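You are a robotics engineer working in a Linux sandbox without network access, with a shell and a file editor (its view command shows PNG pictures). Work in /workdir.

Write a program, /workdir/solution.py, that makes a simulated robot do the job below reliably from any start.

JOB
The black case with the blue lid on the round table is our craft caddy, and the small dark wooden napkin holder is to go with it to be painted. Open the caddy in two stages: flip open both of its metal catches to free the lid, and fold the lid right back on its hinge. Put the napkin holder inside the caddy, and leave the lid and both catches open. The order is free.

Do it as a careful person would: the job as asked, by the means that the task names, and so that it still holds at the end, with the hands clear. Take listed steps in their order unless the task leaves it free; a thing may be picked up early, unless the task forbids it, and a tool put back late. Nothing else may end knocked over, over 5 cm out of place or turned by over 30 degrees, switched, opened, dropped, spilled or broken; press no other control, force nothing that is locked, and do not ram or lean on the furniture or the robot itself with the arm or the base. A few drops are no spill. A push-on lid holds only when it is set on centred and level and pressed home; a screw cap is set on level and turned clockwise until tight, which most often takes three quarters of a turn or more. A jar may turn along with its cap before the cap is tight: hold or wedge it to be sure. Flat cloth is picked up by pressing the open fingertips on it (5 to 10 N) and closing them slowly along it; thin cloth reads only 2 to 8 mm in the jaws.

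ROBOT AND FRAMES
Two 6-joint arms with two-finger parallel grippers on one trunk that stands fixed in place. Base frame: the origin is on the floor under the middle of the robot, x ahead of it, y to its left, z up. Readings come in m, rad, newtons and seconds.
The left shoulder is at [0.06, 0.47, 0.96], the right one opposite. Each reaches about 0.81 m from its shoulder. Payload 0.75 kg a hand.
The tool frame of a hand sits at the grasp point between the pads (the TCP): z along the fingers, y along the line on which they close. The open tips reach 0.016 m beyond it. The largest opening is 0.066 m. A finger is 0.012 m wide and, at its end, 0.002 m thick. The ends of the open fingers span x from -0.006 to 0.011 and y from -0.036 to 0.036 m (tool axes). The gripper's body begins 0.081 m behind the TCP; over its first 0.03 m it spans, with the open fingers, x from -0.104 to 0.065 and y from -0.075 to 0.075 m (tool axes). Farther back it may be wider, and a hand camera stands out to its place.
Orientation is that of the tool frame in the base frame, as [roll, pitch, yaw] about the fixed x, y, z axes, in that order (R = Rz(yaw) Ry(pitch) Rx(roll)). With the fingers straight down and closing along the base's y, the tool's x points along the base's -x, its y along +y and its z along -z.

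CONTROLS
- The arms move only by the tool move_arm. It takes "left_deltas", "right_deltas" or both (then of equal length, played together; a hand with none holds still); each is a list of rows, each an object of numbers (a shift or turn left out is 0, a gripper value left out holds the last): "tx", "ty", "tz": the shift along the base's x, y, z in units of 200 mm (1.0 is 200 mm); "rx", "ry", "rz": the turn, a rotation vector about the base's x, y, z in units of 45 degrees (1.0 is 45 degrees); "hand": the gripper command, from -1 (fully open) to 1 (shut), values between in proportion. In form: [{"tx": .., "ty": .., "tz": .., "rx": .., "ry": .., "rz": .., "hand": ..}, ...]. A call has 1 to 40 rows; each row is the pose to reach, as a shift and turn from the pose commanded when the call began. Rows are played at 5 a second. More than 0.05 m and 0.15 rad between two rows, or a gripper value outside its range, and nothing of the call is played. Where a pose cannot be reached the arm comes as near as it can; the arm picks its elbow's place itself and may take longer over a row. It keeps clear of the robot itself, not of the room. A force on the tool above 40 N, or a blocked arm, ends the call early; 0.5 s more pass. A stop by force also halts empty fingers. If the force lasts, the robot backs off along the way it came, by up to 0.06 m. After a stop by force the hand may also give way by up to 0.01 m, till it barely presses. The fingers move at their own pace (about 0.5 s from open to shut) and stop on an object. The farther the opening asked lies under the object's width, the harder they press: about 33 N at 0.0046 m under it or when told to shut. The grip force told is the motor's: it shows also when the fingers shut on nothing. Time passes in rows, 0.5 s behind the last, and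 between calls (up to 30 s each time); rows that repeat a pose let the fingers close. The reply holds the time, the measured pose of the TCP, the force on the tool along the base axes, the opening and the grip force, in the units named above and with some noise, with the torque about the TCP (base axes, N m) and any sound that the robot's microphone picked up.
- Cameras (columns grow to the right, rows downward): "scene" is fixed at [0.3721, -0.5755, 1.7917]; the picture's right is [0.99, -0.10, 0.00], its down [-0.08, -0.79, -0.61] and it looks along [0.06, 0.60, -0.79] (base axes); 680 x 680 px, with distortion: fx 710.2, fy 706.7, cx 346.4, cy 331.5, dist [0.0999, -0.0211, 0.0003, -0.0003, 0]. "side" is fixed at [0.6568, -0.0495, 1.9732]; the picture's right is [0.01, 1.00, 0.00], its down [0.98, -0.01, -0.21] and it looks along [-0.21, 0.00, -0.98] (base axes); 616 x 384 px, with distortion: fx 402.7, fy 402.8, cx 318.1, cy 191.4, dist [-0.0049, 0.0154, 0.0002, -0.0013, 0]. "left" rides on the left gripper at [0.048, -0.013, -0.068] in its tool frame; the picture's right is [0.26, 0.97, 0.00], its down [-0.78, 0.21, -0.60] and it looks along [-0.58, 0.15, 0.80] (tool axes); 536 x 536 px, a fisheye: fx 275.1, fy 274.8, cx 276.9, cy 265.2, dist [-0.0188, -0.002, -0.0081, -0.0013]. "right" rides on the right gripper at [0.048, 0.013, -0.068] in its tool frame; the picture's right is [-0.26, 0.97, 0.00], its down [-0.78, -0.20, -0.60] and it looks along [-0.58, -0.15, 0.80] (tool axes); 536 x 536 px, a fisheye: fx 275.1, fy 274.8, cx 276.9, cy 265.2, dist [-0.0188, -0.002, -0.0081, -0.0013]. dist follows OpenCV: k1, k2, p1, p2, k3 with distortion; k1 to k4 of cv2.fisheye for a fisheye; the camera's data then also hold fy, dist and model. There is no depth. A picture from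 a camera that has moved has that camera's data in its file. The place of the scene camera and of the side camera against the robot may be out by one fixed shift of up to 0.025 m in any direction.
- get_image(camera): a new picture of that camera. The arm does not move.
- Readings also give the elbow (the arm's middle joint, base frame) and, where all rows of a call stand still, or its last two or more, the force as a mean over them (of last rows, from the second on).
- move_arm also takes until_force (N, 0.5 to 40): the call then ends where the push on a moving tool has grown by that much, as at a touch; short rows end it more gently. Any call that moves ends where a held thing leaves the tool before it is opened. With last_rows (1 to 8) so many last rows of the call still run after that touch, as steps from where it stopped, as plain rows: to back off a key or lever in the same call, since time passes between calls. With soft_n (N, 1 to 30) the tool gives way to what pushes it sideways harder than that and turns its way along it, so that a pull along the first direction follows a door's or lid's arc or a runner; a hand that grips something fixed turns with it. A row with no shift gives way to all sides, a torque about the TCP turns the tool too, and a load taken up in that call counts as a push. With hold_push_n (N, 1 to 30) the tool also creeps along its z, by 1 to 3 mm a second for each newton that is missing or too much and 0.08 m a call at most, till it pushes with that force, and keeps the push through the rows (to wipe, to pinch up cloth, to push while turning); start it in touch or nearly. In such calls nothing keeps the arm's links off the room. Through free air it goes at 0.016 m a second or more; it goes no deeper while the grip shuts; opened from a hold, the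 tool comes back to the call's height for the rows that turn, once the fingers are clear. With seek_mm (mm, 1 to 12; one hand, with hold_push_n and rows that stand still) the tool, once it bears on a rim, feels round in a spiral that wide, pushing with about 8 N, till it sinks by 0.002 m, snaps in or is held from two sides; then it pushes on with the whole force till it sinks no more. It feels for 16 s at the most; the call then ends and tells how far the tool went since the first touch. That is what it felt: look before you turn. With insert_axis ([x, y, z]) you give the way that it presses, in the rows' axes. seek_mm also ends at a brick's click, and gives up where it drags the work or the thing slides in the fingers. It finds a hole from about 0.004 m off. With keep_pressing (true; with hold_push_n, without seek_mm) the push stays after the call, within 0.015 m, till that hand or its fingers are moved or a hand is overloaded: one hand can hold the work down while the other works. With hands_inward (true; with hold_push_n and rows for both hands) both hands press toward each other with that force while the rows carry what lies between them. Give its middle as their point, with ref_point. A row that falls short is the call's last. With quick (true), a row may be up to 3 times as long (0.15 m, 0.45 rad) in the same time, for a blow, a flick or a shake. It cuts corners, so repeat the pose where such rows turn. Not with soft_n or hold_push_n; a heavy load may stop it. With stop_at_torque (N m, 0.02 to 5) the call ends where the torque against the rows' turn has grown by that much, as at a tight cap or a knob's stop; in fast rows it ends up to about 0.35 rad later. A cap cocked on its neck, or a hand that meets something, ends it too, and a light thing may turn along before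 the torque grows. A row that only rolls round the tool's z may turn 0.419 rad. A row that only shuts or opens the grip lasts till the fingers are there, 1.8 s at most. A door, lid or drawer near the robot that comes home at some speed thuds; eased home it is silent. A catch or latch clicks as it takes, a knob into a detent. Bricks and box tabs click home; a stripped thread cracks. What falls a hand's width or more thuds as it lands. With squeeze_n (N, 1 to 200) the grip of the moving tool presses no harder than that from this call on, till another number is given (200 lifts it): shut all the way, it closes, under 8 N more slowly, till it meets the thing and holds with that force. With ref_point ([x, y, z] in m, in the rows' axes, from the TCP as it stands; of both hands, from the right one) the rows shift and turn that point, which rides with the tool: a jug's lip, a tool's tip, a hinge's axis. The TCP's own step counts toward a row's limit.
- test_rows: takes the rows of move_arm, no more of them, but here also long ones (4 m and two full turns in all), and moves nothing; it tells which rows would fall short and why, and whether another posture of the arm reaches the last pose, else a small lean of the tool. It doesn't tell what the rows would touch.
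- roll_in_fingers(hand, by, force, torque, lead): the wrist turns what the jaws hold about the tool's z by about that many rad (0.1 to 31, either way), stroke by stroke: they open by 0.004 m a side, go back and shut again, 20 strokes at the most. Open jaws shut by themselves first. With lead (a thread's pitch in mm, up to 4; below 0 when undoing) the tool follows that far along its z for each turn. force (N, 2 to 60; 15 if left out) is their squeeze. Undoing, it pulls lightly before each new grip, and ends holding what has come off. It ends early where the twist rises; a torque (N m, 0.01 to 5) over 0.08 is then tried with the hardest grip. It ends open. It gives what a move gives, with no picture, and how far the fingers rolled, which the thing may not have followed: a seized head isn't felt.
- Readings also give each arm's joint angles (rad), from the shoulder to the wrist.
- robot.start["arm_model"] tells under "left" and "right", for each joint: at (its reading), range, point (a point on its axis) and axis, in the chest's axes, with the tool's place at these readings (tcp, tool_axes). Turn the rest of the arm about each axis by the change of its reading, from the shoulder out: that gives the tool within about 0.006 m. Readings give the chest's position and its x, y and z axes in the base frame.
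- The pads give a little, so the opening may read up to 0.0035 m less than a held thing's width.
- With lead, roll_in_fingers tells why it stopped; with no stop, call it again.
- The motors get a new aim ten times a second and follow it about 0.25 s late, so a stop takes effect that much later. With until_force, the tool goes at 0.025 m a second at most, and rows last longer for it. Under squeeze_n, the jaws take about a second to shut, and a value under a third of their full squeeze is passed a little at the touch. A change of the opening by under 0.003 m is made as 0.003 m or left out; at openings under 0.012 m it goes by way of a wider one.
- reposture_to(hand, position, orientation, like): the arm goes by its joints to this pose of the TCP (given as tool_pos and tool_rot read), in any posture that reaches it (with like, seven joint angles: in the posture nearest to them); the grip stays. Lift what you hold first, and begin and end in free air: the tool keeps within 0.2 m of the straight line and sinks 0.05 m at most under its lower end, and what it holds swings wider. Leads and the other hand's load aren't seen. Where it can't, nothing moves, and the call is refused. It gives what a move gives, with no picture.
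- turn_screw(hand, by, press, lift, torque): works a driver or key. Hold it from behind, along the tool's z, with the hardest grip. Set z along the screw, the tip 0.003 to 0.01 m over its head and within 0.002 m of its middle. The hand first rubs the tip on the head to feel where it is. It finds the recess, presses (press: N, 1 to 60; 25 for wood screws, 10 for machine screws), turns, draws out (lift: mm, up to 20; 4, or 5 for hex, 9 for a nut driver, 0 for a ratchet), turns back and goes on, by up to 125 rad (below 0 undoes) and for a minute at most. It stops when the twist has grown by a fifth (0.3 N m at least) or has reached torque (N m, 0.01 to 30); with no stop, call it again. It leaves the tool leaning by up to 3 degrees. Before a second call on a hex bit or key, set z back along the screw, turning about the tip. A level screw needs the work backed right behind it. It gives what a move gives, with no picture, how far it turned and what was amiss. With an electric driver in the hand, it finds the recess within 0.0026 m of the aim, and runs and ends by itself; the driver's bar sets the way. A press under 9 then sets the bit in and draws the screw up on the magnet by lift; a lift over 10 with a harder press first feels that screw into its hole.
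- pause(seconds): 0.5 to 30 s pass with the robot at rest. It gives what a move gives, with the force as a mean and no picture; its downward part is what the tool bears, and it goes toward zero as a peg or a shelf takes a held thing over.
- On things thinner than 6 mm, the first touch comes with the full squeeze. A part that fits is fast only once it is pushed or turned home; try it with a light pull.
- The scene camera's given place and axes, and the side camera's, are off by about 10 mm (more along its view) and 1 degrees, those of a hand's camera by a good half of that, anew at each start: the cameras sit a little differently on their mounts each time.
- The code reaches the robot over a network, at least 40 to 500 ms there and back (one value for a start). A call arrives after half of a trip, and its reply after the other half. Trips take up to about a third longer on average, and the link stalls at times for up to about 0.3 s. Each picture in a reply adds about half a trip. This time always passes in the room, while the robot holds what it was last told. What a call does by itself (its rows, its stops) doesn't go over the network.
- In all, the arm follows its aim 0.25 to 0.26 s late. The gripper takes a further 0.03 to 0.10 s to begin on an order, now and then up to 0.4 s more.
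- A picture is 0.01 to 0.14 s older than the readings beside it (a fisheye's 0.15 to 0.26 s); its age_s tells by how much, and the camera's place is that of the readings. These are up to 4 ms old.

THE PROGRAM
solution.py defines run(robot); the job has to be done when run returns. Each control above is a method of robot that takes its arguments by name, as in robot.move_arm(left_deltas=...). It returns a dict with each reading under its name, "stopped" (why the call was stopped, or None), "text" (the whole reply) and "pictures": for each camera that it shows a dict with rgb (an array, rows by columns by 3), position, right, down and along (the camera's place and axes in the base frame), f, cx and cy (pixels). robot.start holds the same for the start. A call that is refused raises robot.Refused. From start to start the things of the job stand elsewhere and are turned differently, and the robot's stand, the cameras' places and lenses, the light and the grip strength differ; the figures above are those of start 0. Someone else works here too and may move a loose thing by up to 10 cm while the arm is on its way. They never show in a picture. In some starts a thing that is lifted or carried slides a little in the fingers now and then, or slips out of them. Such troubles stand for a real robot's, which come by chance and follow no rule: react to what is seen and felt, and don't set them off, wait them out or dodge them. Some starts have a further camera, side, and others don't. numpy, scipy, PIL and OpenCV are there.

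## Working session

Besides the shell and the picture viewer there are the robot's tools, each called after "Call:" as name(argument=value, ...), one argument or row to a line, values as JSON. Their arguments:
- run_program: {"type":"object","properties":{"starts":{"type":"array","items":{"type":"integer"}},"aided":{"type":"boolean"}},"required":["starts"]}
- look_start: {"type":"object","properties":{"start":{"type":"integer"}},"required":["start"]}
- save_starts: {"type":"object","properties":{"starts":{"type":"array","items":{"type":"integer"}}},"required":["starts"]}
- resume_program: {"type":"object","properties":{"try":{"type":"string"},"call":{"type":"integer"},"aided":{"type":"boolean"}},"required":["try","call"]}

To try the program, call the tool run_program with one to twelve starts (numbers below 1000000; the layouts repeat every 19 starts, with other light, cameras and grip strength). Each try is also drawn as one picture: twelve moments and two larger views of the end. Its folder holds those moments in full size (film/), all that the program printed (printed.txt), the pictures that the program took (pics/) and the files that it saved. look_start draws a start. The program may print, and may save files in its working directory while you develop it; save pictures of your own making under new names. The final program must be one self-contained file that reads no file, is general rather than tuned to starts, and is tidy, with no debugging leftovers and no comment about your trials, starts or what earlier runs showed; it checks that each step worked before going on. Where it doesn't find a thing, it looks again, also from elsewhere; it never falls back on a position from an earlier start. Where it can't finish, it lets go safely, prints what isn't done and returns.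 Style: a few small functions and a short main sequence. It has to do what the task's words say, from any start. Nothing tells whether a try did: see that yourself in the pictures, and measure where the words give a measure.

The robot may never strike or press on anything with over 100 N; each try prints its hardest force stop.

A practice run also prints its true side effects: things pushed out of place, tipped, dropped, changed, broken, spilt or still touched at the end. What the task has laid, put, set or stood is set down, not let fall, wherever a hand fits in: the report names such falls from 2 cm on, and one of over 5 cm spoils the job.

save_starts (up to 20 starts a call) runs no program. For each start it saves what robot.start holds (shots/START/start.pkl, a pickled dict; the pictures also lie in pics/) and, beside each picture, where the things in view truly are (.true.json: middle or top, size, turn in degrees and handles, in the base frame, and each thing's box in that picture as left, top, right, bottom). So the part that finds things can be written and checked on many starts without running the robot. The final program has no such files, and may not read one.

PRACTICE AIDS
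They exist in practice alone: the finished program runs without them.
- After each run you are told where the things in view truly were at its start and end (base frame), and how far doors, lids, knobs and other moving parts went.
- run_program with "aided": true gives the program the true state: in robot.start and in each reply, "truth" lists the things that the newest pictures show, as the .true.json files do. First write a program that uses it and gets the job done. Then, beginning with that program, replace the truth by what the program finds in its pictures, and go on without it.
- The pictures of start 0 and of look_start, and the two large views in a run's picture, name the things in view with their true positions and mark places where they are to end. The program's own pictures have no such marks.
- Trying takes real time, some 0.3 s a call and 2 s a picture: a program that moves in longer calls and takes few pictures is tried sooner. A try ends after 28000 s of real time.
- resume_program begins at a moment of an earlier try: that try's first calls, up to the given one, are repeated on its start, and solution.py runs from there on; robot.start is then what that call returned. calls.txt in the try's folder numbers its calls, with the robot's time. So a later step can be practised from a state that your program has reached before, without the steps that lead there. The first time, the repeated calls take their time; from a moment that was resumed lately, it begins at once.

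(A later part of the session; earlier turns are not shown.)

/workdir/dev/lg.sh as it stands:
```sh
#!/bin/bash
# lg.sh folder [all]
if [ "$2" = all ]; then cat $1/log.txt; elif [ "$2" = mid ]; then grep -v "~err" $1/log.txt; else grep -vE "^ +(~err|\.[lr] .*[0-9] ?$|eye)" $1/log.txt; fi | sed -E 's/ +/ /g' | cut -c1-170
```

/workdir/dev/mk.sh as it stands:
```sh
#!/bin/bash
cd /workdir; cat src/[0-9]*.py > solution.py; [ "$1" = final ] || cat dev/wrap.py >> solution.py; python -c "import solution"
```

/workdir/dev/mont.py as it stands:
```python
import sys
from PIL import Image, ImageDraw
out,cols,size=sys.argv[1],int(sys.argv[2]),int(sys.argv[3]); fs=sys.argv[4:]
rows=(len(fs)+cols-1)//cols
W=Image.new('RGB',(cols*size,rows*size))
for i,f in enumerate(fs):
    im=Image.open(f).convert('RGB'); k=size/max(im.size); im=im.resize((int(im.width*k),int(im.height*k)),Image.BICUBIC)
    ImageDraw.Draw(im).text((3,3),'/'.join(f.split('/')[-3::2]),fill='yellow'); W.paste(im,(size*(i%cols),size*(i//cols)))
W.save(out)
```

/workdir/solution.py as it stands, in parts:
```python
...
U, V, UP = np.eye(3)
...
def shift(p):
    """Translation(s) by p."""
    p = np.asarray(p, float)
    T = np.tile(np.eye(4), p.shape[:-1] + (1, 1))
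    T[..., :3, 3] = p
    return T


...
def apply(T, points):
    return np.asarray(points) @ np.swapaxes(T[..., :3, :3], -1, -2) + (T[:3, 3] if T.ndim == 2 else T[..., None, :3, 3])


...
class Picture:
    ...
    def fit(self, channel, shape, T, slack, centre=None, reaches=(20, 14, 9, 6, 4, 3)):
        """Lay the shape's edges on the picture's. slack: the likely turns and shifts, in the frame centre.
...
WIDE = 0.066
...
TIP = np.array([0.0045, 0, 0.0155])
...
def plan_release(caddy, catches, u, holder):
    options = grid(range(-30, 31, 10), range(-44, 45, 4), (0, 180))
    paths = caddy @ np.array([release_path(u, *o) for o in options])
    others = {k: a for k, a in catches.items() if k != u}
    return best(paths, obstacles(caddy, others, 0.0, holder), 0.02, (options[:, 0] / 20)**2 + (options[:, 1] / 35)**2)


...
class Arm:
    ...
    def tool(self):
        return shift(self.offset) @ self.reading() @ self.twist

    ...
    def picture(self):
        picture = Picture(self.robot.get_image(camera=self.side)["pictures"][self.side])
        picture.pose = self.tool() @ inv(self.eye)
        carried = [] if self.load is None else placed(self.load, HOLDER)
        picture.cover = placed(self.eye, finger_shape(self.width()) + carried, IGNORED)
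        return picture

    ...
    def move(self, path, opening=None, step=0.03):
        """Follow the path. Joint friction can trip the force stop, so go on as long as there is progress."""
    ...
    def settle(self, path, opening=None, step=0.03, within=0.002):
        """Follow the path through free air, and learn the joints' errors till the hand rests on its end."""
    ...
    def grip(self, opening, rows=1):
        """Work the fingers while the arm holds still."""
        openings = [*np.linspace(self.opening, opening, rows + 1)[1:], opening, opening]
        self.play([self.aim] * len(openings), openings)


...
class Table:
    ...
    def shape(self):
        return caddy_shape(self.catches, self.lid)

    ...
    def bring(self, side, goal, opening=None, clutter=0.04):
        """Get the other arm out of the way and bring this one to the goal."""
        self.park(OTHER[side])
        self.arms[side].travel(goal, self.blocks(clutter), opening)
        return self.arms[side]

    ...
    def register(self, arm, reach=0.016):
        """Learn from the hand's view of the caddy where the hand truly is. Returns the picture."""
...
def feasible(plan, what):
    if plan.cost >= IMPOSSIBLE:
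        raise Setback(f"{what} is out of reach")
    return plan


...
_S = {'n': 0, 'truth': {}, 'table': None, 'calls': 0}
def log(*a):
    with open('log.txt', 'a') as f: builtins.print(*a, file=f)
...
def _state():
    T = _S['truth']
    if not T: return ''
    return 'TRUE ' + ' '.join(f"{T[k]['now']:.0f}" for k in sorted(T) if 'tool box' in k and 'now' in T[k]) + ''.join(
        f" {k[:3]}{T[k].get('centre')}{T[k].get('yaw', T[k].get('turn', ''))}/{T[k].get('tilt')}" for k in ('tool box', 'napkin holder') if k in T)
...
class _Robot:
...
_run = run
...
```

```bash
cd /workdir && dev/lg.sh runs/016_start2 mid | head -60; echo ------; dev/lg.sh runs/016_start3 mid | head -60
```

```text
 eye left [-3.2 -2.2 3.9]
 eye right [ 0.6 -0.4 -2.9]
 route l legs 1 gap min 75 ends 75 75
 .l #3 n11 tip[ 61 -539 457] F[ 2 2 -5] w66.0 d0.520 
 route r legs 1 gap min 107 ends 262 107
 .r #4 n21 tip[ 52 40 313] F[-13 -12 -8] w66.0 d0.541 
 register r #5 m0.94 off[26.5 -2.9 -6.2] tw[-0.2 -1. -0. ]
 holder m0.84 (0.518,0.270,75) z0.830 TRUE -0 -0 -0 too[0.496, -0.01, 0.891]-159.0/0 nap[0.516, 0.269, 0.867]-104.0/0
 track m0.82 (0.497,-0.009,-159) away 0 TRUE -0 -0 -0 too[0.496, -0.01, 0.891]-159.0/0 nap[0.516, 0.269, 0.867]-104.0/0
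== release_catch #7 -0.112 0
 plan a catch left cost 5.0 z [-0.67 0.23 -0.71] d0.565
 route r legs 1 gap min 136 ends 136 309
 .r #8 n22 tip[367 354 454] F[ 6 1 12] w66.0 d0.525 
 route l legs 1 gap min 61 ends 77 61
 .l #9 n33 tip[ -68 -110 251] F[-12 14 -6] w66.0 d0.545 
 register l #10 m0.94 off[-5.5 -9.3 3.2] tw[-1. 2.5 -0.1]
 .l #11 n4 tip[-113 -71 199] F[-17 18 -7] w0.0 d0.572 
 .l #12 n2 tip[-115 -72 197] F[-8 6 0] w0.0 d0.572 
 .l #13 n2 tip[-115 -71 198] F[ 4 -5 5] w0.0 d0.572 
 .l #14 n2 tip[-115 -70 196] F[ 6 -8 6] w0.0 d0.571 
 .l #15 n5 tip[-118 -71 183] F[ 14 -15 18] w0.0 d0.559 
 .l #16 n9 tip[-118 -72 188] F[-8 8 10] w54.6 d0.559 
 .l #17 n6 tip[ -68 -114 250] F[ 15 -17 4] w55.1 d0.542 
 .l #18 n3 tip[ -68 -115 250] F[ 2 -4 3] w66.0 d0.542 
 track m0.72 (0.497,-0.009,-159) away 1 TRUE -0 -0 -0 too[0.496, -0.009, 0.891]-159.0/0 nap[0.516, 0.269, 0.867]-104.0/0
 register l #20 m0.93 off[-4.6 -9.7 3.1] tw[-1. 2.6 0.1]
 catches [0.0, 0.0] TRUE -0 -0 -0 too[0.496, -0.009, 0.891]-159.0/0 nap[0.516, 0.269, 0.867]-104.0/0
PRINT Setback: a catch stays shut.
 track m0.73 (0.497,-0.009,-159) away 1 TRUE -0 -0 -0 too[0.496, -0.009, 0.891]-159.0/0 nap[0.516, 0.269, 0.867]-104.0/0
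== release_catch #21 -0.112 1
 plan a catch left cost 5.0 z [-0.67 0.23 -0.71] d0.565
 route l legs 1 gap min 60 ends 60 61
 .l #22 n11 tip[ -72 -115 251] F[-3 3 -8] w66.0 d0.542 
 register l #23 m0.93 off[-4.8 -9.7 3.1] tw[-1. 2.6 0. ]
 .l #24 n4 tip[-116 -70 201] F[-17 17 -4] w0.0 d0.574 
 .l #25 n2 tip[-117 -67 203] F[ 5 -4 5] w0.0 d0.573 
 .l #26 n2 tip[-115 -67 202] F[-3 4 1] w0.0 d0.573 
 .l #27 n2 tip[-115 -67 202] F[ 7 -6 6] w0.0 d0.573 
 .l #28 n5 tip[-115 -70 183] F[ 12 -12 19] w0.0 d0.556 
 .l #29 n9 tip[-114 -69 188] F[ 7 -8 19] w54.1 d0.556 
 .l #30 n6 tip[ -66 -113 253] F[ 16 -17 5] w54.6 d0.543 
 .l #31 n3 tip[ -67 -113 253] F[ 3 -2 2] w65.5 d0.543 
 track m0.71 (0.497,-0.008,-159) away 1 TRUE 0 -0 -0 too[0.496, -0.009, 0.891]-159.0/0 nap[0.516, 0.269, 0.867]-104.0/0
 register l #33 m0.92 off[-5.2 -9.8 3.2] tw[-0.9 2.6 0.1]
 catches [0.0, 0.0] TRUE 0 -0 -0 too[0.496, -0.009, 0.891]-159.0/0 nap[0.516, 0.269, 0.867]-104.0/0
PRINT Setback: a catch stays shut.
 track m0.71 (0.497,-0.008,-159) away 1 TRUE 0 -0 -0 too[0.496, -0.009, 0.891]-159.0/0 nap[0.516, 0.269, 0.867]-104.0/0
== release_catch #34 -0.112 2
 plan a catch left cost 5.0 z [-0.67 0.23 -0.71] d0.564
 route l legs 1 gap min 61 ends 64 61
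 .l #35 n11 tip[ -70 -116 249] F[ 6 -6 2] w65.5 d0.541 
 register l #36 m0.92 off[ -5.1 -10. 3.6] tw[-0.9 2.6 0. ]
 .l #37 n4 tip[-113 -68 203] F[-18 17 -6] w0.0 d0.573 
 .l #38 n2 tip[-114 -65 199] F[-10 9 -1] w0.0 d0.573 
 .l #39 n2 tip[-115 -65 197] F[-8 9 -2] w0.0 d0.573 
 .l #40 n2 tip[-114 -68 195] F[-17 18 -6] w0.0 d0.573 
 .l #41 n6 tip[-118 -68 184] F[ 12 -13 25] w0.0 d0.557 
 .l #42 n9 tip[-116 -66 188] F[ 7 -8 22] w54.6 d0.557 
 .l #43 n6 tip[ -70 -112 247] F[ 15 -16 5] w55.1 d0.543 
 .l #44 n3 tip[ -70 -112 247] F[ 2 -3 3] w66.0 d0.543 
------
 eye left [ 0.3 -2.1 11.7]
 eye right [ 5.6 -8.7 -12.1]
 route l legs 1 gap min 75 ends 75 75
 .l #3 n11 tip[-480 533 457] F[ 0 4 -9] w66.0 d0.521 
 route r legs 1 gap min 115 ends 250 120
 .r #4 n26 tip[-34 -52 323] F[-18 -9 -9] w66.0 d0.549 
 register r #5 m0.93 off[ -6.6 -10.7 2.5] tw[-0.1 1.3 2.5]
 holder m0.82 (0.553,0.184,92) z0.830 TRUE -0 -0 -0 too[0.637, -0.144, 0.891]-12.0/0 nap[0.549, 0.182, 0.867]-88.0/0
 track m0.82 (0.640,-0.142,-12) away 0 TRUE -0 -0 -0 too[0.637, -0.144, 0.891]-12.0/0 nap[0.549, 0.182, 0.867]-88.0/0
== slide_caddy #7
 route r legs 1 gap min 53 ends 111 54
 .r #8 n21 tip[-90 -15 244] F[3 2 7] w66.0 d0.540 
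 register r #9 m0.88 off[1.7 3.3 0.1] tw[-1. -0.4 2.7]
 .r #10 n3 tip[-59 -5 217] F[-17 -14 -7] w50.0 d0.552 
 .r #11 n2 tip[-59 -6 216] F[-8 -7 0] w50.0 d0.552 
 .r #12 n2 tip[-58 -6 214] F[-10 -9 -2] w50.0 d0.552 
 .r #13 n5 tip[-35 2 189] F[-20 -12 1] w49.8 d0.560 
 .r #14 n3 tip[-34 2 186] F[-12 -8 1] w22.0 d0.560 
 .r #15 n10 tip[-80 -41 185] F[21 14 7] w22.0 d0.501 
 .r #16 n3 tip[-82 -37 189] F[2 4 4] w49.6 d0.502 
 .r #17 n4 tip[-121 -54 222] F[14 12 2] w50.0 d0.493 
 track m0.83 (0.585,-0.176,-10) away 64 TRUE -0 -0 -0 too[0.583, -0.178, 0.891]-10.0/0 nap[0.549, 0.182, 0.867]-88.0/0
== release_catch #18 0.112 0
 plan a catch right cost 3.9 z [ 0.7 0.11 -0.71] d0.564
 route r legs 2 gap min 40 ends 40 61
 .r #19 n5 tip[-30 -46 250] F[-9 -6 -8] w50.0 d0.509 
 .r #20 n17 tip[ 73 -111 248] F[-19 -6 -7] w66.0 d0.537 
 register r #21 m0.67 off[-2.8 2.5 1.4] tw[-0.4 -2. 2.6]
 .r #22 n4 tip[115 -73 194] F[-24 -11 -7] w0.0 d0.570 
 .r #23 n5 tip[118 -73 183] F[18 8 21] w0.0 d0.560 
 .r #24 n9 tip[116 -71 188] F[13 6 20] w55.2 d0.560 
 .r #25 n6 tip[ 72 -111 244] F[22 10 5] w55.4 d0.544 
 .r #26 n3 tip[ 72 -111 244] F[-5 -1 -3] w66.0 d0.544 
 track m0.63 (0.586,-0.177,-10) away 64 TRUE -0 -0 -0 too[0.583, -0.179, 0.891]-10.0/0 nap[0.549, 0.182, 0.867]-88.0/0
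 register r #28 m0.67 off[-5.2 3.6 1.5] tw[ 0.1 -2.3 2.7]
 catches [0.0, 0.0] TRUE -0 -0 -0 too[0.583, -0.179, 0.891]-10.0/0 nap[0.549, 0.182, 0.867]-88.0/0
PRINT Setback: a catch stays shut.
 track m0.62 (0.586,-0.177,-11) away 64 TRUE -0 -0 -0 too[0.583, -0.179, 0.891]-10.0/0 nap[0.549, 0.182, 0.867]-88.0/0
== release_catch #29 0.112 1
 plan a catch right cost 3.9 z [ 0.7 0.11 -0.71] d0.563
 route r legs 1 gap min 55 ends 55 61
 .r #30 n11 tip[ 74 -111 251] F[-20 -8 -9] w66.0 d0.549 
 register r #31 m0.71 off[-3.2 1.9 1.8] tw[-0.5 -2. 2.4]
 .r #32 n4 tip[113 -70 195] F[-23 -12 -5] w0.0 d0.572 
 .r #33 n2 tip[116 -69 196] F[-25 -12 -8] w0.0 d0.574 
 .r #34 n2 tip[115 -69 195] F[8 4 7] w0.0 d0.573 
 .r #35 n2 tip[116 -71 191] F[7 3 5] w0.0 d0.572 
 .r #36 n5 tip[116 -73 184] F[-3 -1 14] w0.0 d0.557 
 .r #37 n9 tip[115 -72 188] F[-9 -4 12] w54.2 d0.557 
 .r #38 n6 tip[ 72 -113 248] F[22 10 5] w54.8 d0.545 
 .r #39 n3 tip[ 72 -113 248] F[-8 -3 -4] w65.6 d0.545 
 track m0.62 (0.586,-0.178,-11) away 64 TRUE -0 -0 -0 too[0.583, -0.18, 0.891]-10.0/0 nap[0.549, 0.182, 0.867]-88.0/0
 register r #41 m0.68 off[-3.8 3.3 1.5] tw[ 0. -2. 2.6]
 catches [0.0, 0.0] TRUE -0 -0 -0 too[0.583, -0.18, 0.891]-10.0/0 nap[0.549, 0.182, 0.867]-88.0/0
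PRINT Setback: a catch stays shut.
 track m0.62 (0.586,-0.178,-11) away 64 TRUE -0 -0 -0 too[0.583, -0.18, 0.891]-10.0/0 nap[0.549, 0.182, 0.867]-88.0/0
== release_catch #42 0.112 2
 plan a catch right cost 3.9 z [ 0.7 0.11 -0.71] d0.563
 route r legs 1 gap min 59 ends 59 61
 .r #43 n11 tip[ 74 -116 251] F[-6 -2 -8] w65.6 d0.546 
```

```bash
cd /workdir && dev/lg.sh runs/016_start7 mid | cut -c1-140 | head -130
```

```text
 eye left [-2.1 -5. 4.5]
 eye right [ 1.6 1.9 -1.7]
 route l legs 1 gap min 74 ends 74 75
 .l #3 n11 tip[ 232 -803 457] F[ 2 1 -6] w66.0 d0.521 
 route r legs 1 gap min 98 ends 172 98
 .r #4 n21 tip[ 63 18 312] F[-16 -2 -8] w66.0 d0.523 
 register r #5 m0.90 off[6.7 8.9 9.5] tw[-3. -0.1 1.6]
 holder m0.77 (0.580,0.132,23) z0.830 TRUE -0 -0 -0 too[0.619, -0.299, 0.891]-170.0/0 nap[0.569, 0.132, 0.867]-155.0/0
 track m0.85 (0.622,-0.298,-171) away 0 TRUE -0 -0 -0 too[0.619, -0.299, 0.891]-170.0/0 nap[0.569, 0.132, 0.867]-155.0/0
== slide_caddy #7
 route r legs 1 gap min 59 ends 96 62
 .r #8 n21 tip[ 38 -2 259] F[-3 -2 4] w66.0 d0.534 
 register r #9 m0.84 off[-3.9 6.9 6.5] tw[ 0.3 -2.6 1.5]
 .r #10 n3 tip[ 16 1 214] F[-19 -6 -6] w50.0 d0.542 
 .r #11 n2 tip[ 14 1 215] F[-21 -6 -9] w50.0 d0.544 
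 .r #12 n5 tip[ -4 -1 184] F[-19 -5 -2] w50.0 d0.546 
 .r #13 n3 tip[ -4 -3 184] F[-20 -4 0] w21.8 d0.547 
 .r #14 n10 tip[ 58 10 184] F[20 6 7] w21.8 d0.487 
 .r #15 n3 tip[ 58 10 184] F[-1 0 -1] w49.7 d0.487 
 .r #16 n4 tip[ 90 8 234] F[ 2 -1 -9] w49.7 d0.491 
 track m0.74 (0.565,-0.319,-172) away 61 TRUE -0 -0 -0 too[0.562, -0.321, 0.891]-171.0/0 nap[0.569, 0.132, 0.867]-155.0/0
== release_catch #17 -0.112 0
 plan a catch right cost 2.5 z [-0.64 -0.15 -0.75] d0.570
 route r legs 2 gap min 45 ends 45 64
 .r #18 n5 tip[ 1 -37 261] F[-15 -8 -9] w49.7 d0.522 
 .r #19 n17 tip[ -80 -100 251] F[-19 -9 -7] w65.7 d0.573 
 register r #20 m0.78 off[-7. 5.4 7.9] tw[ 0.3 -3.1 1.2]
 .r #21 n4 tip[-120 -74 194] F[-24 -8 -6] w0.0 d0.579 
 .r #22 n2 tip[-122 -74 197] F[-27 -10 -8] w0.0 d0.580 
 .r #23 n2 tip[-121 -77 196] F[-27 -10 -9] w0.0 d0.581 
 .r #24 n5 tip[-120 -76 185] F[18 8 16] w0.0 d0.568 
 .r #25 n9 tip[-119 -83 191] F[-3 1 6] w53.8 d0.568 
 .r #26 n6 tip[ -81 -100 245] F[20 8 3] w55.0 d0.576 
 .r #27 n3 tip[ -81 -100 244] F[-7 -3 -6] w66.0 d0.576 
 track m0.68 (0.565,-0.320,-172) away 62 TRUE -0 -0 -0 too[0.562, -0.322, 0.891]-171.0/0 nap[0.569, 0.132, 0.867]-155.0/0
 register r #29 m0.69 off[-6.8 4.8 8.3] tw[ 0.3 -3.2 1.3]
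 catches [0.0, 0.0] TRUE -0 -0 -0 too[0.562, -0.322, 0.891]-171.0/0 nap[0.569, 0.132, 0.867]-155.0/0
PRINT Setback: a catch stays shut.
 track m0.67 (0.565,-0.320,-172) away 62 TRUE -0 -0 -0 too[0.562, -0.322, 0.891]-171.0/0 nap[0.569, 0.132, 0.867]-155.0/0
== release_catch #30 -0.112 1
 plan a catch right cost 2.5 z [-0.64 -0.15 -0.75] d0.569
 route r legs 1 gap min 57 ends 57 64
 .r #31 n11 tip[ -81 -100 252] F[14 6 2] w66.0 d0.577 
 register r #32 m0.79 off[-6.5 5.2 8.3] tw[ 0.3 -3.1 1.3]
 .r #33 n4 tip[-120 -74 197] F[-13 -4 0] w0.0 d0.579 
 .r #34 n5 tip[-121 -73 185] F[15 5 18] w0.0 d0.565 
 .r #35 n9 tip[-119 -86 191] F[ 8 8 15] w53.8 d0.565 
 .r #36 n6 tip[-82 -96 246] F[26 10 6] w55.3 d0.574 
 .r #37 n3 tip[-81 -95 246] F[-12 -6 -6] w66.0 d0.575 
 track m0.65 (0.565,-0.326,-173) away 64 TRUE 20 -0 -0 too[0.562, -0.327, 0.891]-172.0/0 nap[0.569, 0.132, 0.867]-155.0/0
 register r #39 m0.78 off[-6.5 5.2 8.1] tw[ 0.4 -3.1 1.3]
 catches [12.0, 0.0] TRUE 20 -0 -0 too[0.562, -0.327, 0.891]-172.0/0 nap[0.569, 0.132, 0.867]-155.0/0
== fold_catch #39 -0.112
 plan a catch right cost 5.6 z [-0.74 0.27 -0.61] d0.590
 route r legs 2 gap min 47 ends 57 48
 .r #40 n31 tip[ -67 -137 240] F[8 5 5] w66.0 d0.569 
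 register r #41 m0.49 off[ 2.2 -1.7 9.6] tw[ 1. -2.4 0.5]
 .r #42 n4 tip[-110 -83 198] F[3 2 6] w0.0 d0.560 
 .r #43 n2 tip[-111 -83 195] F[-14 -8 0] w0.0 d0.560 
 .r #44 n2 tip[-113 -83 196] F[-10 -5 1] w0.0 d0.560 
 .r #45 n2 tip[-113 -83 198] F[-20 -15 -4] w0.0 d0.561 
 .r #46 n28 tip[-116 -166 123] F[ 4 5 17] w0.0 d0.575 
 .r #47 n8 tip[ -67 -142 247] F[16 14 1] w0.0 d0.568 
 .r #48 n3 tip[ -67 -142 247] F[-8 -8 -4] w66.0 d0.568 
 track m0.67 (0.566,-0.323,-174) away 62 TRUE 95 -0 -0 too[0.563, -0.324, 0.891]-173.0/0 nap[0.569, 0.132, 0.867]-155.0/0
 register r #50 m0.64 off[-3.4 8.9 10.5] tw[ 1. -0.7 0.9]
 catches [22.0, 0.0] TRUE 95 -0 -0 too[0.563, -0.324, 0.891]-173.0/0 nap[0.569, 0.132, 0.867]-155.0/0
PRINT Setback: a catch isn't right open.
 track m0.67 (0.566,-0.323,-174) away 62 TRUE 95 -0 -0 too[0.563, -0.324, 0.891]-173.0/0 nap[0.569, 0.132, 0.867]-155.0/0
== fold_catch #51 -0.112
 plan a catch right cost 6.0 z [-0.74 0.18 -0.64] d0.586
 route r legs 1 gap min 47 ends 57 47
 .r #52 n11 tip[ -68 -131 246] F[21 18 5] w66.0 d0.559 
 register r #53 m0.86 off[-3. 7.8 10.8] tw[ 0.9 -0.4 0.9]
 .r #54 n4 tip[-113 -84 203] F[2 2 6] w0.0 d0.557 
 .r #55 n2 tip[-113 -84 197] F[-11 -7 0] w0.0 d0.556 
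 .r #56 n28 tip[-113 -164 111] F[ 2 1 15] w0.0 d0.563 
 .r #57 n8 tip[ -67 -132 243] F[18 13 1] w0.0 d0.558 
 .r #58 n3 tip[ -67 -133 243] F[-5 -4 -3] w65.5 d0.559 
 track m0.67 (0.566,-0.322,-174) away 61 TRUE 95 -0 -0 too[0.563, -0.323, 0.891]-173.0/0 nap[0.569, 0.132, 0.867]-155.0/0
 register r #60 m0.86 off[-3.1 7.9 10.6] tw[ 0.9 -0.5 0.9]
 catches [12.0, 0.0] TRUE 95 -0 -0 too[0.563, -0.323, 0.891]-173.0/0 nap[0.569, 0.132, 0.867]-155.0/0
 track m0.69 (0.566,-0.322,-174) away 61 TRUE 95 -0 -0 too[0.563, -0.323, 0.891]-173.0/0 nap[0.569, 0.132, 0.867]-155.0/0
== release_catch #61 0.112 2
 plan a catch right cost 0.1 z [-0.14 -0.19 -0.97] d0.533
 route r legs 2 gap min 48 ends 48 75
 .r #62 n31 tip[114 -94 264] F[14 7 4] w65.5 d0.524 
 register r #63 m0.90 off[0.1 9.7 6. ] tw[ 0.1 -2.6 1.9]
 .r #64 n4 tip[107 -72 195] F[1 2 6] w0.0 d0.491 
 .r #65 n2 tip[106 -72 192] F[-3 0 3] w0.0 d0.491 
 > stopped in row 6 (right hand): the force on the tool passed its limit at 45 N (the readings are from after the stop); the commanded pose 
 .r #66 n6 tip[103 -76 187] F[-2 0 -2] w0.0 d0.477 stopped in row 6 (right hand): the force on the tool passed its limit at 45 N (the readin
 > stopped in row 6 (right hand): the force on the tool passed its limit at 41 N (the readings are from after the stop); the commanded pose 
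 .r #67 n6 tip[101 -75 186] F[-7 -2 -6] w0.0 d0.478 stopped in row 6 (right hand): the force on the tool passed its limit at 41 N (the readi
PRINT Setback: the right arm is blocked.
 track m0.77 (0.570,-0.320,-174) away 57 TRUE 95 -0 -0 too[0.567, -0.321, 0.891]-173.0/0 nap[0.569, 0.132, 0.867]-155.0/0
== release_catch #68 0.112 3
 plan a catch right cost 0.1 z [-0.14 -0.19 -0.97] d0.536
 route r legs 1 gap min 7 ends 7 75
 .r #69 n5 tip[103 -86 224] F[-15 -7 -8] w0.0 d0.508 
 .r #70 n7 tip[111 -99 270] F[-16 -9 -12] w65.6 d0.541 
 .r #71 n2 tip[ 111 -100 270] F[-1 1 3] w65.6 d0.540 
 .r #72 n2 tip[113 -98 264] F[6 4 8] w65.6 d0.537 
 register r #73 m0.91 off[0.4 9.6 5.4] tw[ 0.1 -2.6 2.1]
 .r #74 n4 tip[109 -73 191] F[14 6 6] w0.0 d0.493 
 .r #75 n2 tip[108 -74 192] F[-4 -2 -5] w0.0 d0.494 
 .r #76 n2 tip[108 -77 194] F[-4 -2 -2] w0.0 d0.495 
 .r #77 n2 tip[107 -77 194] F[-8 -5 -6] w0.0 d0.495 
 > stopped in row 6 (right hand): the force on the tool passed its limit at 45 N (the readings are from after the stop); the commanded pose 
 .r #78 n6 tip[102 -81 188] F[-13 -5 -6] w0.0 d0.484 stopped in row 6 (right hand): the force on the tool passed its limit at 45 N (the read
 > stopped in row 6 (right hand): the force on the tool passed its limit at 45 N (the readings are from after the stop); the commanded pose 
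 .r #79 n6 tip[101 -80 185] F[-9 -3 -6] w0.0 d0.484 stopped in row 6 (right hand): the force on the tool passed its limit at 45 N (the readi
PRINT Setback: the right arm is blocked.
 track m0.75 (0.573,-0.318,-174) away 53 TRUE 95 -0 -0 too[0.57, -0.319, 0.891]-173.0/0 nap[0.569, 0.132, 0.867]-155.0/0
== release_catch #80 0.112 4
 plan a catch right cost 0.1 z [-0.21 -0.19 -0.96] d0.525
 route r legs 1 gap min 6 ends 6 75
 .r #81 n5 tip[103 -91 220] F[ -8 -5 -10] w0.0 d0.505 
 .r #82 n7 tip[ 113 -101 266] F[ 5 2 -3] w65.8 d0.530 
 register r #83 m0.90 off[-0.3 9.7 6. ] tw[ 0.2 -2.6 1.9]
 .r #84 n4 tip[106 -76 192] F[1 2 7] w0.0 d0.486 
 > stopped in row 6 (right hand): the force on the tool passed its limit at 44 N (the readings are from after the stop); the commanded pose 
 .r #85 n6 tip[105 -79 187] F[-10 -3 -6] w9.8 d0.470 stopped in row 6 (right hand): the force on the tool passed its limit at 44 N (the read
 > stopped in row 6 (right hand): the force on the tool passed its limit at 44 N (the readings are from after the stop); the commanded pose 
 .r #86 n6 tip[105 -74 186] F[-10 -5 -7] w0.0 d0.471 stopped in row 6 (right hand): the force on the tool passed its limit at 44 N (the read
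PRINT Setback: the right arm is blocked.
 track m0.76 (0.577,-0.316,-174) away 48 TRUE 95 0 -0 too[0.575, -0.317, 0.891]-173.0/0 nap[0.569, 0.132, 0.867]-155.0/0
== release_catch #87 0.112 5
 plan a catch right cost 0.1 z [-0.21 -0.19 -0.96] d0.528
 route r legs 1 gap min 6 ends 6 75
```

```bash
cd /workdir && for s in 14 18 9; do echo "--- $s"; dev/lg.sh runs/016_start$s mid | cut -c1-120 | grep -vE "route|eye" | head -48; done; sed -n 1,200p dev/e9.py | head -80
```

```text
--- 14
 .r #3 n11 tip[-283 -541 456] F[ 2 0 -7] w66.0 d0.520 
 .l #4 n21 tip[ -3 67 310] F[-12 6 -6] w66.0 d0.533 
 register l #5 m0.92 off[ 7.7 11.2 -6.3] tw[-2.4 -0.7 0.8]
 holder m0.53 (0.576,0.321,11) z0.830 TRUE -0 -0 -0 too[0.492, 0.087, 0.891]7.0/0 nap[0.573, 0.325, 0.867]-168.0/0
 holder m0.70 (0.576,0.324,13) z0.830 TRUE -0 -0 -0 too[0.492, 0.087, 0.891]7.0/0 nap[0.573, 0.325, 0.867]-168.0/0
 track m0.90 (0.491,0.087,6) away 0 TRUE -0 -0 -0 too[0.492, 0.087, 0.891]7.0/0 nap[0.573, 0.325, 0.867]-168.0/0
== slide_caddy #8
 .l #10 n51 tip[-42 9 252] F[-12 15 -8] w66.0 d0.557 
 register l #11 m0.92 off[-0.9 2.8 -4.5] tw[1.1 0.9 1.2]
 .l #12 n3 tip[-18 5 212] F[ 3 -4 6] w49.9 d0.544 
 .l #13 n2 tip[-17 6 210] F[-12 17 -5] w49.9 d0.543 
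 .l #14 n2 tip[-14 3 215] F[-7 8 -2] w49.9 d0.546 
 .l #15 n5 tip[ 6 -3 187] F[ 1 -4 7] w49.9 d0.545 
 .l #16 n3 tip[ 7 -2 186] F[-4 4 4] w21.8 d0.545 
 .l #17 n7 tip[-30 5 185] F[ 17 -13 3] w22.1 d0.519 
 .l #18 n3 tip[-37 1 186] F[ 6 -6 -1] w49.9 d0.517 
 .l #19 n4 tip[-68 6 238] F[ 2 1 -9] w49.9 d0.528 
 track m0.87 (0.455,0.090,7) away 36 TRUE -0 -0 -0 too[0.456, 0.089, 0.891]7.0/0 nap[0.573, 0.325, 0.867]-168.0/0
== release_catch #20 0.112 0
PRINT Setback: a catch is out of reach.
 track m0.87 (0.455,0.090,7) away 36 TRUE -0 -0 -0 too[0.456, 0.089, 0.891]7.0/0 nap[0.573, 0.325, 0.867]-168.0/0
== slide_caddy #21
 .l #22 n5 tip[-33 -2 252] F[ 1 1 -8] w49.9 d0.532 
 .l #23 n7 tip[-39 4 260] F[ 0 1 -9] w66.0 d0.535 
 .l #24 n2 tip[-39 4 260] F[ 9 -15 4] w66.0 d0.535 
 .l #25 n2 tip[-40 7 258] F[ 10 -17 5] w66.0 d0.534 
 register l #26 m0.90 off[-0.5 3.2 -4.7] tw[1. 0.9 1.3]
 .l #27 n4 tip[-13 7 211] F[ 2 -4 7] w49.9 d0.524 
 .l #28 n2 tip[-13 7 210] F[-6 10 -2] w49.9 d0.524 
 .l #29 n2 tip[-16 4 210] F[-8 10 -5] w49.9 d0.524 
 .l #30 n2 tip[-15 3 212] F[ 0 -1 0] w49.9 d0.525 
 .l #31 n5 tip[ 2 -2 190] F[ 1 -3 7] w49.9 d0.522 
 .l #32 n3 tip[ 3 -2 189] F[ 3 -8 13] w22.1 d0.521 
 .l #33 n5 tip[-12 16 190] F[ 14 -19 4] w22.1 d0.497 
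 .l #34 n3 tip[-13 17 188] F[ 12 -14 2] w50.2 d0.497 
 .l #35 n4 tip[-42 22 243] F[ 2 1 -9] w50.2 d0.509 
 track m0.87 (0.440,0.105,6) away 54 TRUE -0 0 -0 too[0.441, 0.104, 0.891]7.0/0 nap[0.573, 0.325, 0.867]-168.0/0
== release_catch #36 0.112 1
 plan a catch left cost 5.2 z [ 0.66 -0.26 -0.71] d0.592
 .l #37 n5 tip[-30 1 281] F[ -8 13 -10] w50.2 d0.529 
 .l #38 n37 tip[ 82 -95 263] F[-18 23 -12] w66.0 d0.595 
 .l #39 n2 tip[ 85 -92 257] F[-13 14 -7] w66.0 d0.596 
 register l #40 m0.69 off[-3.5 1.5 -4.4] tw[-1.1 0.1 1.4]
 .l #41 n4 tip[122 -74 188] F[ 20 -24 6] w0.0 d0.577 
 .l #42 n2 tip[122 -75 194] F[-4 4 -8] w0.0 d0.579 
 .l #43 n2 tip[123 -75 194] F[ 2 -2 -4] w0.0 d0.579 
 .l #44 n5 tip[126 -75 183] F[ 15 -17 11] w0.0 d0.566 
 .l #45 n9 tip[128 -73 189] F[ 14 -15 13] w55.1 d0.565 
--- 18
 .l #3 n11 tip[-142 -638 459] F[ 1 0 -10] w65.9 d0.522 
 .r #4 n21 tip[ 62 -22 306] F[-15 -11 -8] w65.9 d0.552 
 register r #5 m0.93 off[-7.6 2.3 -2.7] tw[ 1. 0.7 -1.2]
 holder m0.85 (0.471,0.303,104) z0.830 TRUE -0 -0 -0 too[0.612, -0.103, 0.891]-138.0/0 nap[0.475, 0.3, 0.867]103.0/0
 track m0.71 (0.611,-0.099,-138) away 0 TRUE -0 -0 -0 too[0.612, -0.103, 0.891]-138.0/0 nap[0.475, 0.3, 0.867]103.0/0
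== slide_caddy #7
 .r #8 n22 tip[ 87 1 251] F[15 10 8] w65.9 d0.527 
 register r #9 m0.76 off[ 0.2 2. -2.1] tw[-1. 0.1 -1.3]
 .r #10 n3 tip[ 60 -3 212] F[-19 -12 -6] w50.0 d0.532 
 .r #11 n2 tip[ 57 -1 213] F[-20 -12 -8] w50.0 d0.535 
 .r #12 n2 tip[ 58 0 213] F[-6 -5 -2] w50.0 d0.535 
 .r #13 n5 tip[ 35 3 183] F[-20 -12 -6] w50.0 d0.545 
 .r #14 n3 tip[ 34 1 183] F[-18 -11 0] w21.9 d0.544 
 .r #15 n13 tip[122 -11 182] F[19 14 3] w21.9 d0.463 
 .r #16 n3 tip[122 -12 182] F[-1 -1 0] w49.7 d0.463 
 .r #17 n4 tip[160 -12 230] F[15 9 4] w49.7 d0.457 
 track m0.77 (0.543,-0.149,-138) away 84 TRUE -0 -0 -0 too[0.544, -0.152, 0.891]-139.0/0 nap[0.475, 0.3, 0.867]103.0/0
== release_catch #18 -0.112 0
 plan a catch right cost 4.7 z [-0.71 -0.01 -0.71] d0.586
 .r #19 n5 tip[ 30 -35 261] F[-14 -11 -9] w49.7 d0.502 
 .r #20 n17 tip[ -75 -103 250] F[-19 -18 -10] w65.9 d0.572 
 register r #21 m0.72 off[-1.9 -0.4 -2.5] tw[-1. 0.4 -1.6]
 .r #22 n4 tip[-116 -72 194] F[-24 -20 -8] w0.0 d0.586 
 .r #23 n2 tip[-117 -71 194] F[-25 -22 -10] w0.0 d0.587 
 .r #24 n2 tip[-118 -73 195] F[-9 -9 -2] w0.0 d0.588 
 .r #25 n5 tip[-119 -75 182] F[23 19 13] w0.0 d0.580 
 .r #26 n9 tip[-121 -73 187] F[8 7 7] w54.8 d0.581 
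 .r #27 n6 tip[ -78 -106 247] F[23 20 8] w55.1 d0.577 
 .r #28 n3 tip[ -78 -107 246] F[23 22 9] w65.9 d0.577 
 track m0.60 (0.543,-0.148,-138) away 84 TRUE 0 -0 -0 too[0.543, -0.151, 0.891]-139.0/0 nap[0.475, 0.3, 0.867]103.0/0
 register r #30 m0.68 off[-0.4 0.8 -2.6] tw[-0.5 0.5 -1.4]
 catches [0.0, 0.0] TRUE 0 -0 -0 too[0.543, -0.151, 0.891]-139.0/0 nap[0.475, 0.3, 0.867]103.0/0
PRINT Setback: a catch stays shut.
 track m0.61 (0.543,-0.148,-138) away 84 TRUE 0 -0 -0 too[0.543, -0.151, 0.891]-139.0/0 nap[0.475, 0.3, 0.867]103.0/0
== release_catch #31 -0.112 1
 plan a catch right cost 4.7 z [-0.71 -0.01 -0.71] d0.586
 .r #32 n11 tip[ -77 -108 246] F[23 23 10] w65.9 d0.575 
 register r #33 m0.70 off[-2.3 -0.4 -2.6] tw[-0.8 0.3 -1.5]
 .r #34 n4 tip[-119 -72 200] F[-26 -21 -11] w0.0 d0.589 
 .r #35 n2 tip[-119 -71 199] F[-17 -16 -4] w0.0 d0.589 
 .r #36 n2 tip[-119 -71 196] F[9 9 9] w0.0 d0.589 
 .r #37 n5 tip[-117 -72 182] F[22 17 14] w0.0 d0.577 
 .r #38 n9 tip[-118 -70 187] F[16 14 10] w55.1 d0.577 
 .r #39 n6 tip[ -74 -106 247] F[23 21 8] w55.1 d0.575 
 .r #40 n3 tip[ -74 -106 246] F[23 22 10] w65.9 d0.575 
 track m0.60 (0.542,-0.147,-138) away 83 TRUE 0 -0 -0 too[0.543, -0.151, 0.891]-139.0/0 nap[0.475, 0.3, 0.867]103.0/0
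 register r #42 m0.71 off[-0.5 0.6 -2.7] tw[-0.7 0.4 -1.5]
 catches [0.0, 0.0] TRUE 0 -0 -0 too[0.543, -0.151, 0.891]-139.0/0 nap[0.475, 0.3, 0.867]103.0/0
--- 9
 .l #3 n11 tip[ 419 -641 458] F[ 1 1 -8] w66.1 d0.522 
 .r #4 n21 tip[ 17 22 339] F[-15 -4 -12] w66.1 d0.539 
 register r #5 m0.90 off[ 3.1 24.9 7.8] tw[-3.3 -1.1 4.1]
 holder m0.79 (0.542,0.260,109) z0.830 TRUE 0 0 -0 too[0.505, -0.287, 0.891]166.0/0 nap[0.528, 0.26, 0.867]-69.0/0
 track m0.77 (0.506,-0.285,164) away 0 TRUE 0 0 -0 too[0.505, -0.287, 0.891]166.0/0 nap[0.528, 0.26, 0.867]-69.0/0
== slide_caddy #7
 .r #8 n21 tip[ 32 -1 258] F[2 0 7] w66.1 d0.520 
 register r #9 m0.77 off[-3.2 12.7 10.8] tw[ 0.2 -3.7 4.2]
 .r #10 n3 tip[ 11 2 219] F[1 1 6] w49.9 d0.502 
 .r #11 n2 tip[ 10 1 216] F[-6 -3 0] w49.9 d0.502 
 .r #12 n2 tip[ 11 1 216] F[-3 -3 0] w49.9 d0.502 
 .r #13 n5 tip[ -2 -2 189] F[ 0 2 14] w49.6 d0.495 
 .r #14 n3 tip[ -2 -3 189] F[ 3 4 14] w21.7 d0.494 
 .r #15 n10 tip[ 45 36 189] F[17 8 7] w21.7 d0.439 
 .r #16 n3 tip[ 48 34 189] F[14 10 7] w49.3 d0.439 
 .r #17 n4 tip[ 73 37 241] F[ 1 0 -8] w49.6 d0.460 
 track m0.74 (0.451,-0.312,165) away 62 TRUE -0 -0 -0 too[0.45, -0.315, 0.891]166.0/0 nap[0.528, 0.26, 0.867]-69.0/0
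== release_catch #18 -0.112 0
 plan a catch right cost 0.9 z [-0.53 -0.16 -0.83] d0.535
 .r #19 n13 tip[ -2 -29 270] F[-9 -5 -4] w49.6 d0.493 
 .r #20 n29 tip[-89 -97 260] F[-15 -8 -7] w65.8 d0.522 
 register r #21 m0.63 off[10.9 0.9 7.2] tw[ 1.4 -1.2 3.5]
 .r #22 n4 tip[-118 -76 194] F[1 2 6] w0.0 d0.499 
 .r #23 n2 tip[-120 -75 194] F[4 1 5] w0.0 d0.498 
 .r #24 n5 tip[-125 -75 185] F[ 3 2 24] w0.0 d0.486 
 .r #25 n9 tip[-121 -87 190] F[-3 4 15] w53.4 d0.486 
 .r #26 n6 tip[ -88 -102 260] F[ 1 -1 -7] w55.1 d0.525 
 .r #27 n3 tip[ -88 -102 260] F[3 2 2] w66.1 d0.525 
 track m0.61 (0.447,-0.319,164) away 68 TRUE 29 -0 -0 too[0.446, -0.322, 0.891]165.0/0 nap[0.528, 0.26, 0.867]-69.0/0
 register r #29 m0.64 off[11.8 1.5 7.2] tw[ 0.6 -0.3 3.7]
 catches [22.0, 0.0] TRUE 29 -0 -0 too[0.446, -0.322, 0.891]165.0/0 nap[0.528, 0.26, 0.867]-69.0/0
== fold_catch #29 -0.112
 plan a catch right cost 3.9 z [-0.59 0.11 -0.8 ] d0.586
 .r #30 n31 tip[ -77 -131 260] F[-17 -16 -10] w66.1 d0.563 
 register r #31 m0.70 off[-0.1 16.4 10.5] tw[ 1. -2.7 3.8]
 .r #32 n5 tip[-113 -84 194] F[19 12 4] w0.0 d0.532 
 .r #33 n2 tip[-112 -84 194] F[ 4 1 -6] w0.0 d0.532 
 .r #34 n2 tip[-113 -84 198] F[ 1 1 -6] w0.0 d0.535 
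 .r #35 n28 tip[-112 -167 113] F[ 7 8 22] w0.0 d0.554 
 .r #36 n9 tip[ -74 -131 261] F[ 2 1 -7] w0.0 d0.570 
 .r #37 n3 tip[ -74 -131 261] F[7 5 4] w66.1 d0.570 
 track m0.67 (0.447,-0.319,164) away 68 TRUE 94 -0 -0 too[0.446, -0.322, 0.891]165.0/0 nap[0.528, 0.26, 0.867]-69.0/0
 register r #39 m0.75 off[-6.1 16. 10.9] tw[ 0.9 -3.7 3.9]
 catches [22.0, 0.0] TRUE 94 -0 -0 too[0.446, -0.322, 0.891]165.0/0 nap[0.528, 0.26, 0.867]-69.0/0
PRINT Setback: a catch isn't right open.
 track m0.67 (0.447,-0.319,164) away 68 TRUE 94 -0 -0 too[0.446, -0.322, 0.891]165.0/0 nap[0.528, 0.26, 0.867]-69.0/0
== fold_catch #40 -0.112
 plan a catch right cost 4.0 z [-0.59 0.11 -0.8 ] d0.586
def run(robot):
    st=pickle.load(open('/workdir/shots/4/start.pkl','rb')); now=robot.start
    class P: start=st
    A=Arm(P,'right'); A.robot=robot; A.r=now; A.cmd=A.read()
    A.move([A.cmd],tag='sync')
    box=boxpose(A.r); A.box=box
    at=lambda p,R:box@tipat(p,R)
    def ori(p,yaw=10):
        p,yaw=np.radians([p,yaw]); return frame([np.sin(yaw)*np.cos(p),np.cos(yaw)*np.cos(p),-np.sin(p)],xhint=[0,0,-1])
    T=at([0,-0.16,0.26],ori(15)); print(ik('right',T))
    A.go([at([0.05,-0.16,0.28],inv(box)[:3,:3]@A.read()[:3,:3])],tag='up')
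    A.r=robot.reposture_to(hand='right',position=list(T[:3,3]),orientation=list(Rot.from_matrix(T[:3,:3]).as_euler('xyz'))); A.cmd=T; print(A.r['text'])
    A.go([at([0,-0.15,0.16],ori(10))],hold=2,tag='front',hand=-1); A.see(box,caddy((95,90)))
    A.go([at([0,-0.125,0.112],ori(10))],hand=1,tag='near')
    A.go([at([0,-0.1015,0.112],ori(10))],tag='touch',learn=0)
    robot.get_image(camera='scene')
    for a,v,z,p in[(0,-0.1025,0.121,10),(4,-0.1025,0.121,10),(8,-0.1025,0.121,12),(14,-0.098,0.118,22),(20,-0.085,0.115,28),(35,-0.08,0.124,28),(50,-0.08,0.124,28),(65,-0.08,0.124,28),(75,-0.08,0.124,28),(82,-0.08,0.124,28),(89,-0.08,0.124,28),(96,-0.08,0.124,28)]:
        A.go([at(apply(lidT(a),[0,v,z]),ori(p))],tag=f'lid{a}',step=0.012,learn=0)
        if a in(20,65): robot.get_image(camera='scene')
    A.go([at([0,-0.1,0.33],ori(40))],tag='off',hand=-1)
    for c in('scene','side','right'): robot.get_image(camera=c)
```

```bash
cd /workdir && python dev/mont.py view/g.png 3 536 runs/016_start2/ov010_reg.jpg runs/016_start3/ov021_reg.jpg runs/016_start7/ov020_reg.jpg; ls runs/016_start2/film | head -20
```

```text
00_0s.png
01_9s.png
02_29s.png
03_43s.png
04_60s.png
05_67s.png
06_91s.png
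07_101s.png
08_114s.png
09_132s.png
10_150s.png
11_170s.png
```

View /workdir/view/g.png

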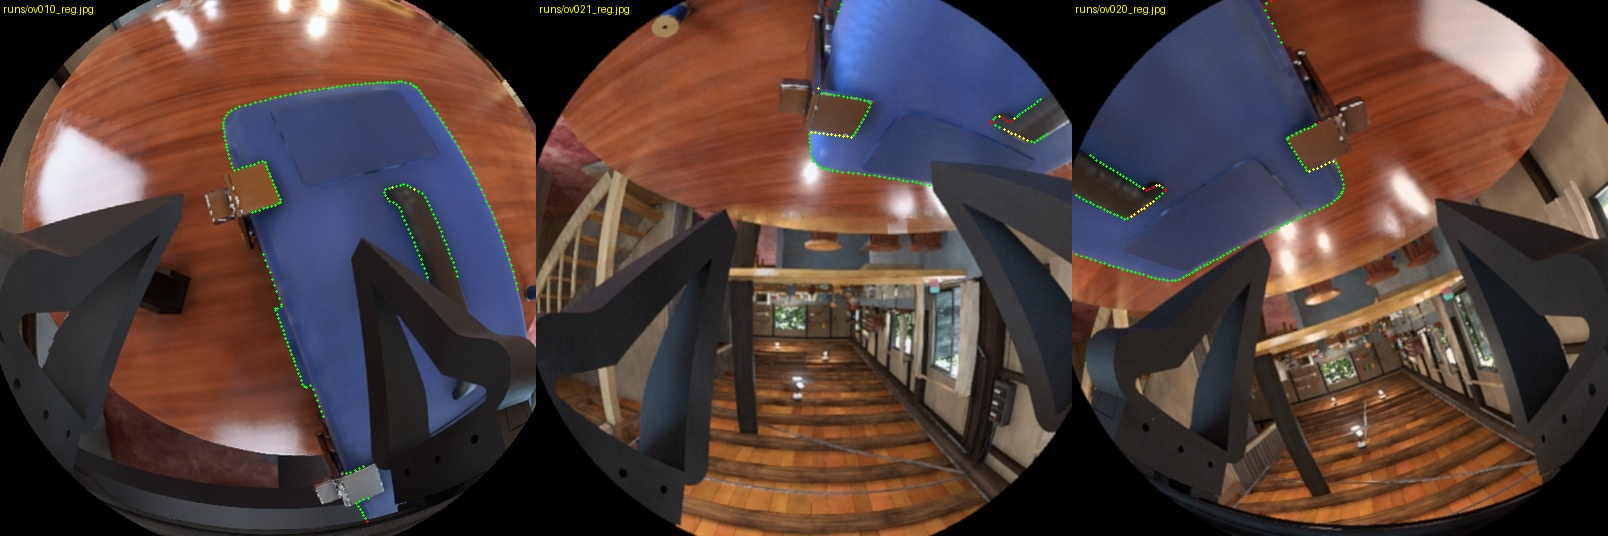

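```bash
cd /workdir && cat > dev/x1.py <<'E'

def _snap(arm, tag):
    t = _S['table']; pic = arm.picture(); tool = arm.tool()
    T, m = pic.fit("blue", t.shape(), t.caddy, [0.05] * 3 + [0.012] * 3, tool)
    true = inv(T) @ tool
    log(f'  snap {tag} m{m:.2f} tip by camera', 1000 * apply(true, TIP), 'by reading', 1000 * apply(inv(t.caddy) @ tool, TIP), 'y axis', np.array2string(true[:3, 1], precision=3), _state()[:16])
    cv2.imwrite(f"ov{_S['calls']-1:03d}_{tag}.png", np.asarray(pic.lens['rgb'])[..., ::-1])
def release_catch(table, u, attempt):
    plan = feasible(plan_release(table.caddy, table.catches, u, table.holder), "a catch")
    arm = table.bring(plan.side, plan.path[0], WIDE)
    table.register(arm)
    above, near, on_lid = plan.path
    log('planned', 1000 * apply(inv(table.caddy) @ on_lid, TIP), np.array2string((inv(table.caddy) @ on_lid)[:3, :3].T.ravel(), precision=2))
    arm.settle([near], 0); _snap(arm, 'near')
    arm.move([shift(-0.02 * UP) @ on_lid], step=0.01); _snap(arm, 'press')
    for w in (0.013, 0.02, 0.03, 0.045):
        arm.grip(w, rows=2); _snap(arm, f'w{w*1000:.0f}')
    raise SystemExit
def run(robot):
    try: _run(_Robot(robot))
    except SystemExit: pass
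E
dev/mk.sh; cat dev/x1.py >> solution.py
```

```text
(no output)
```

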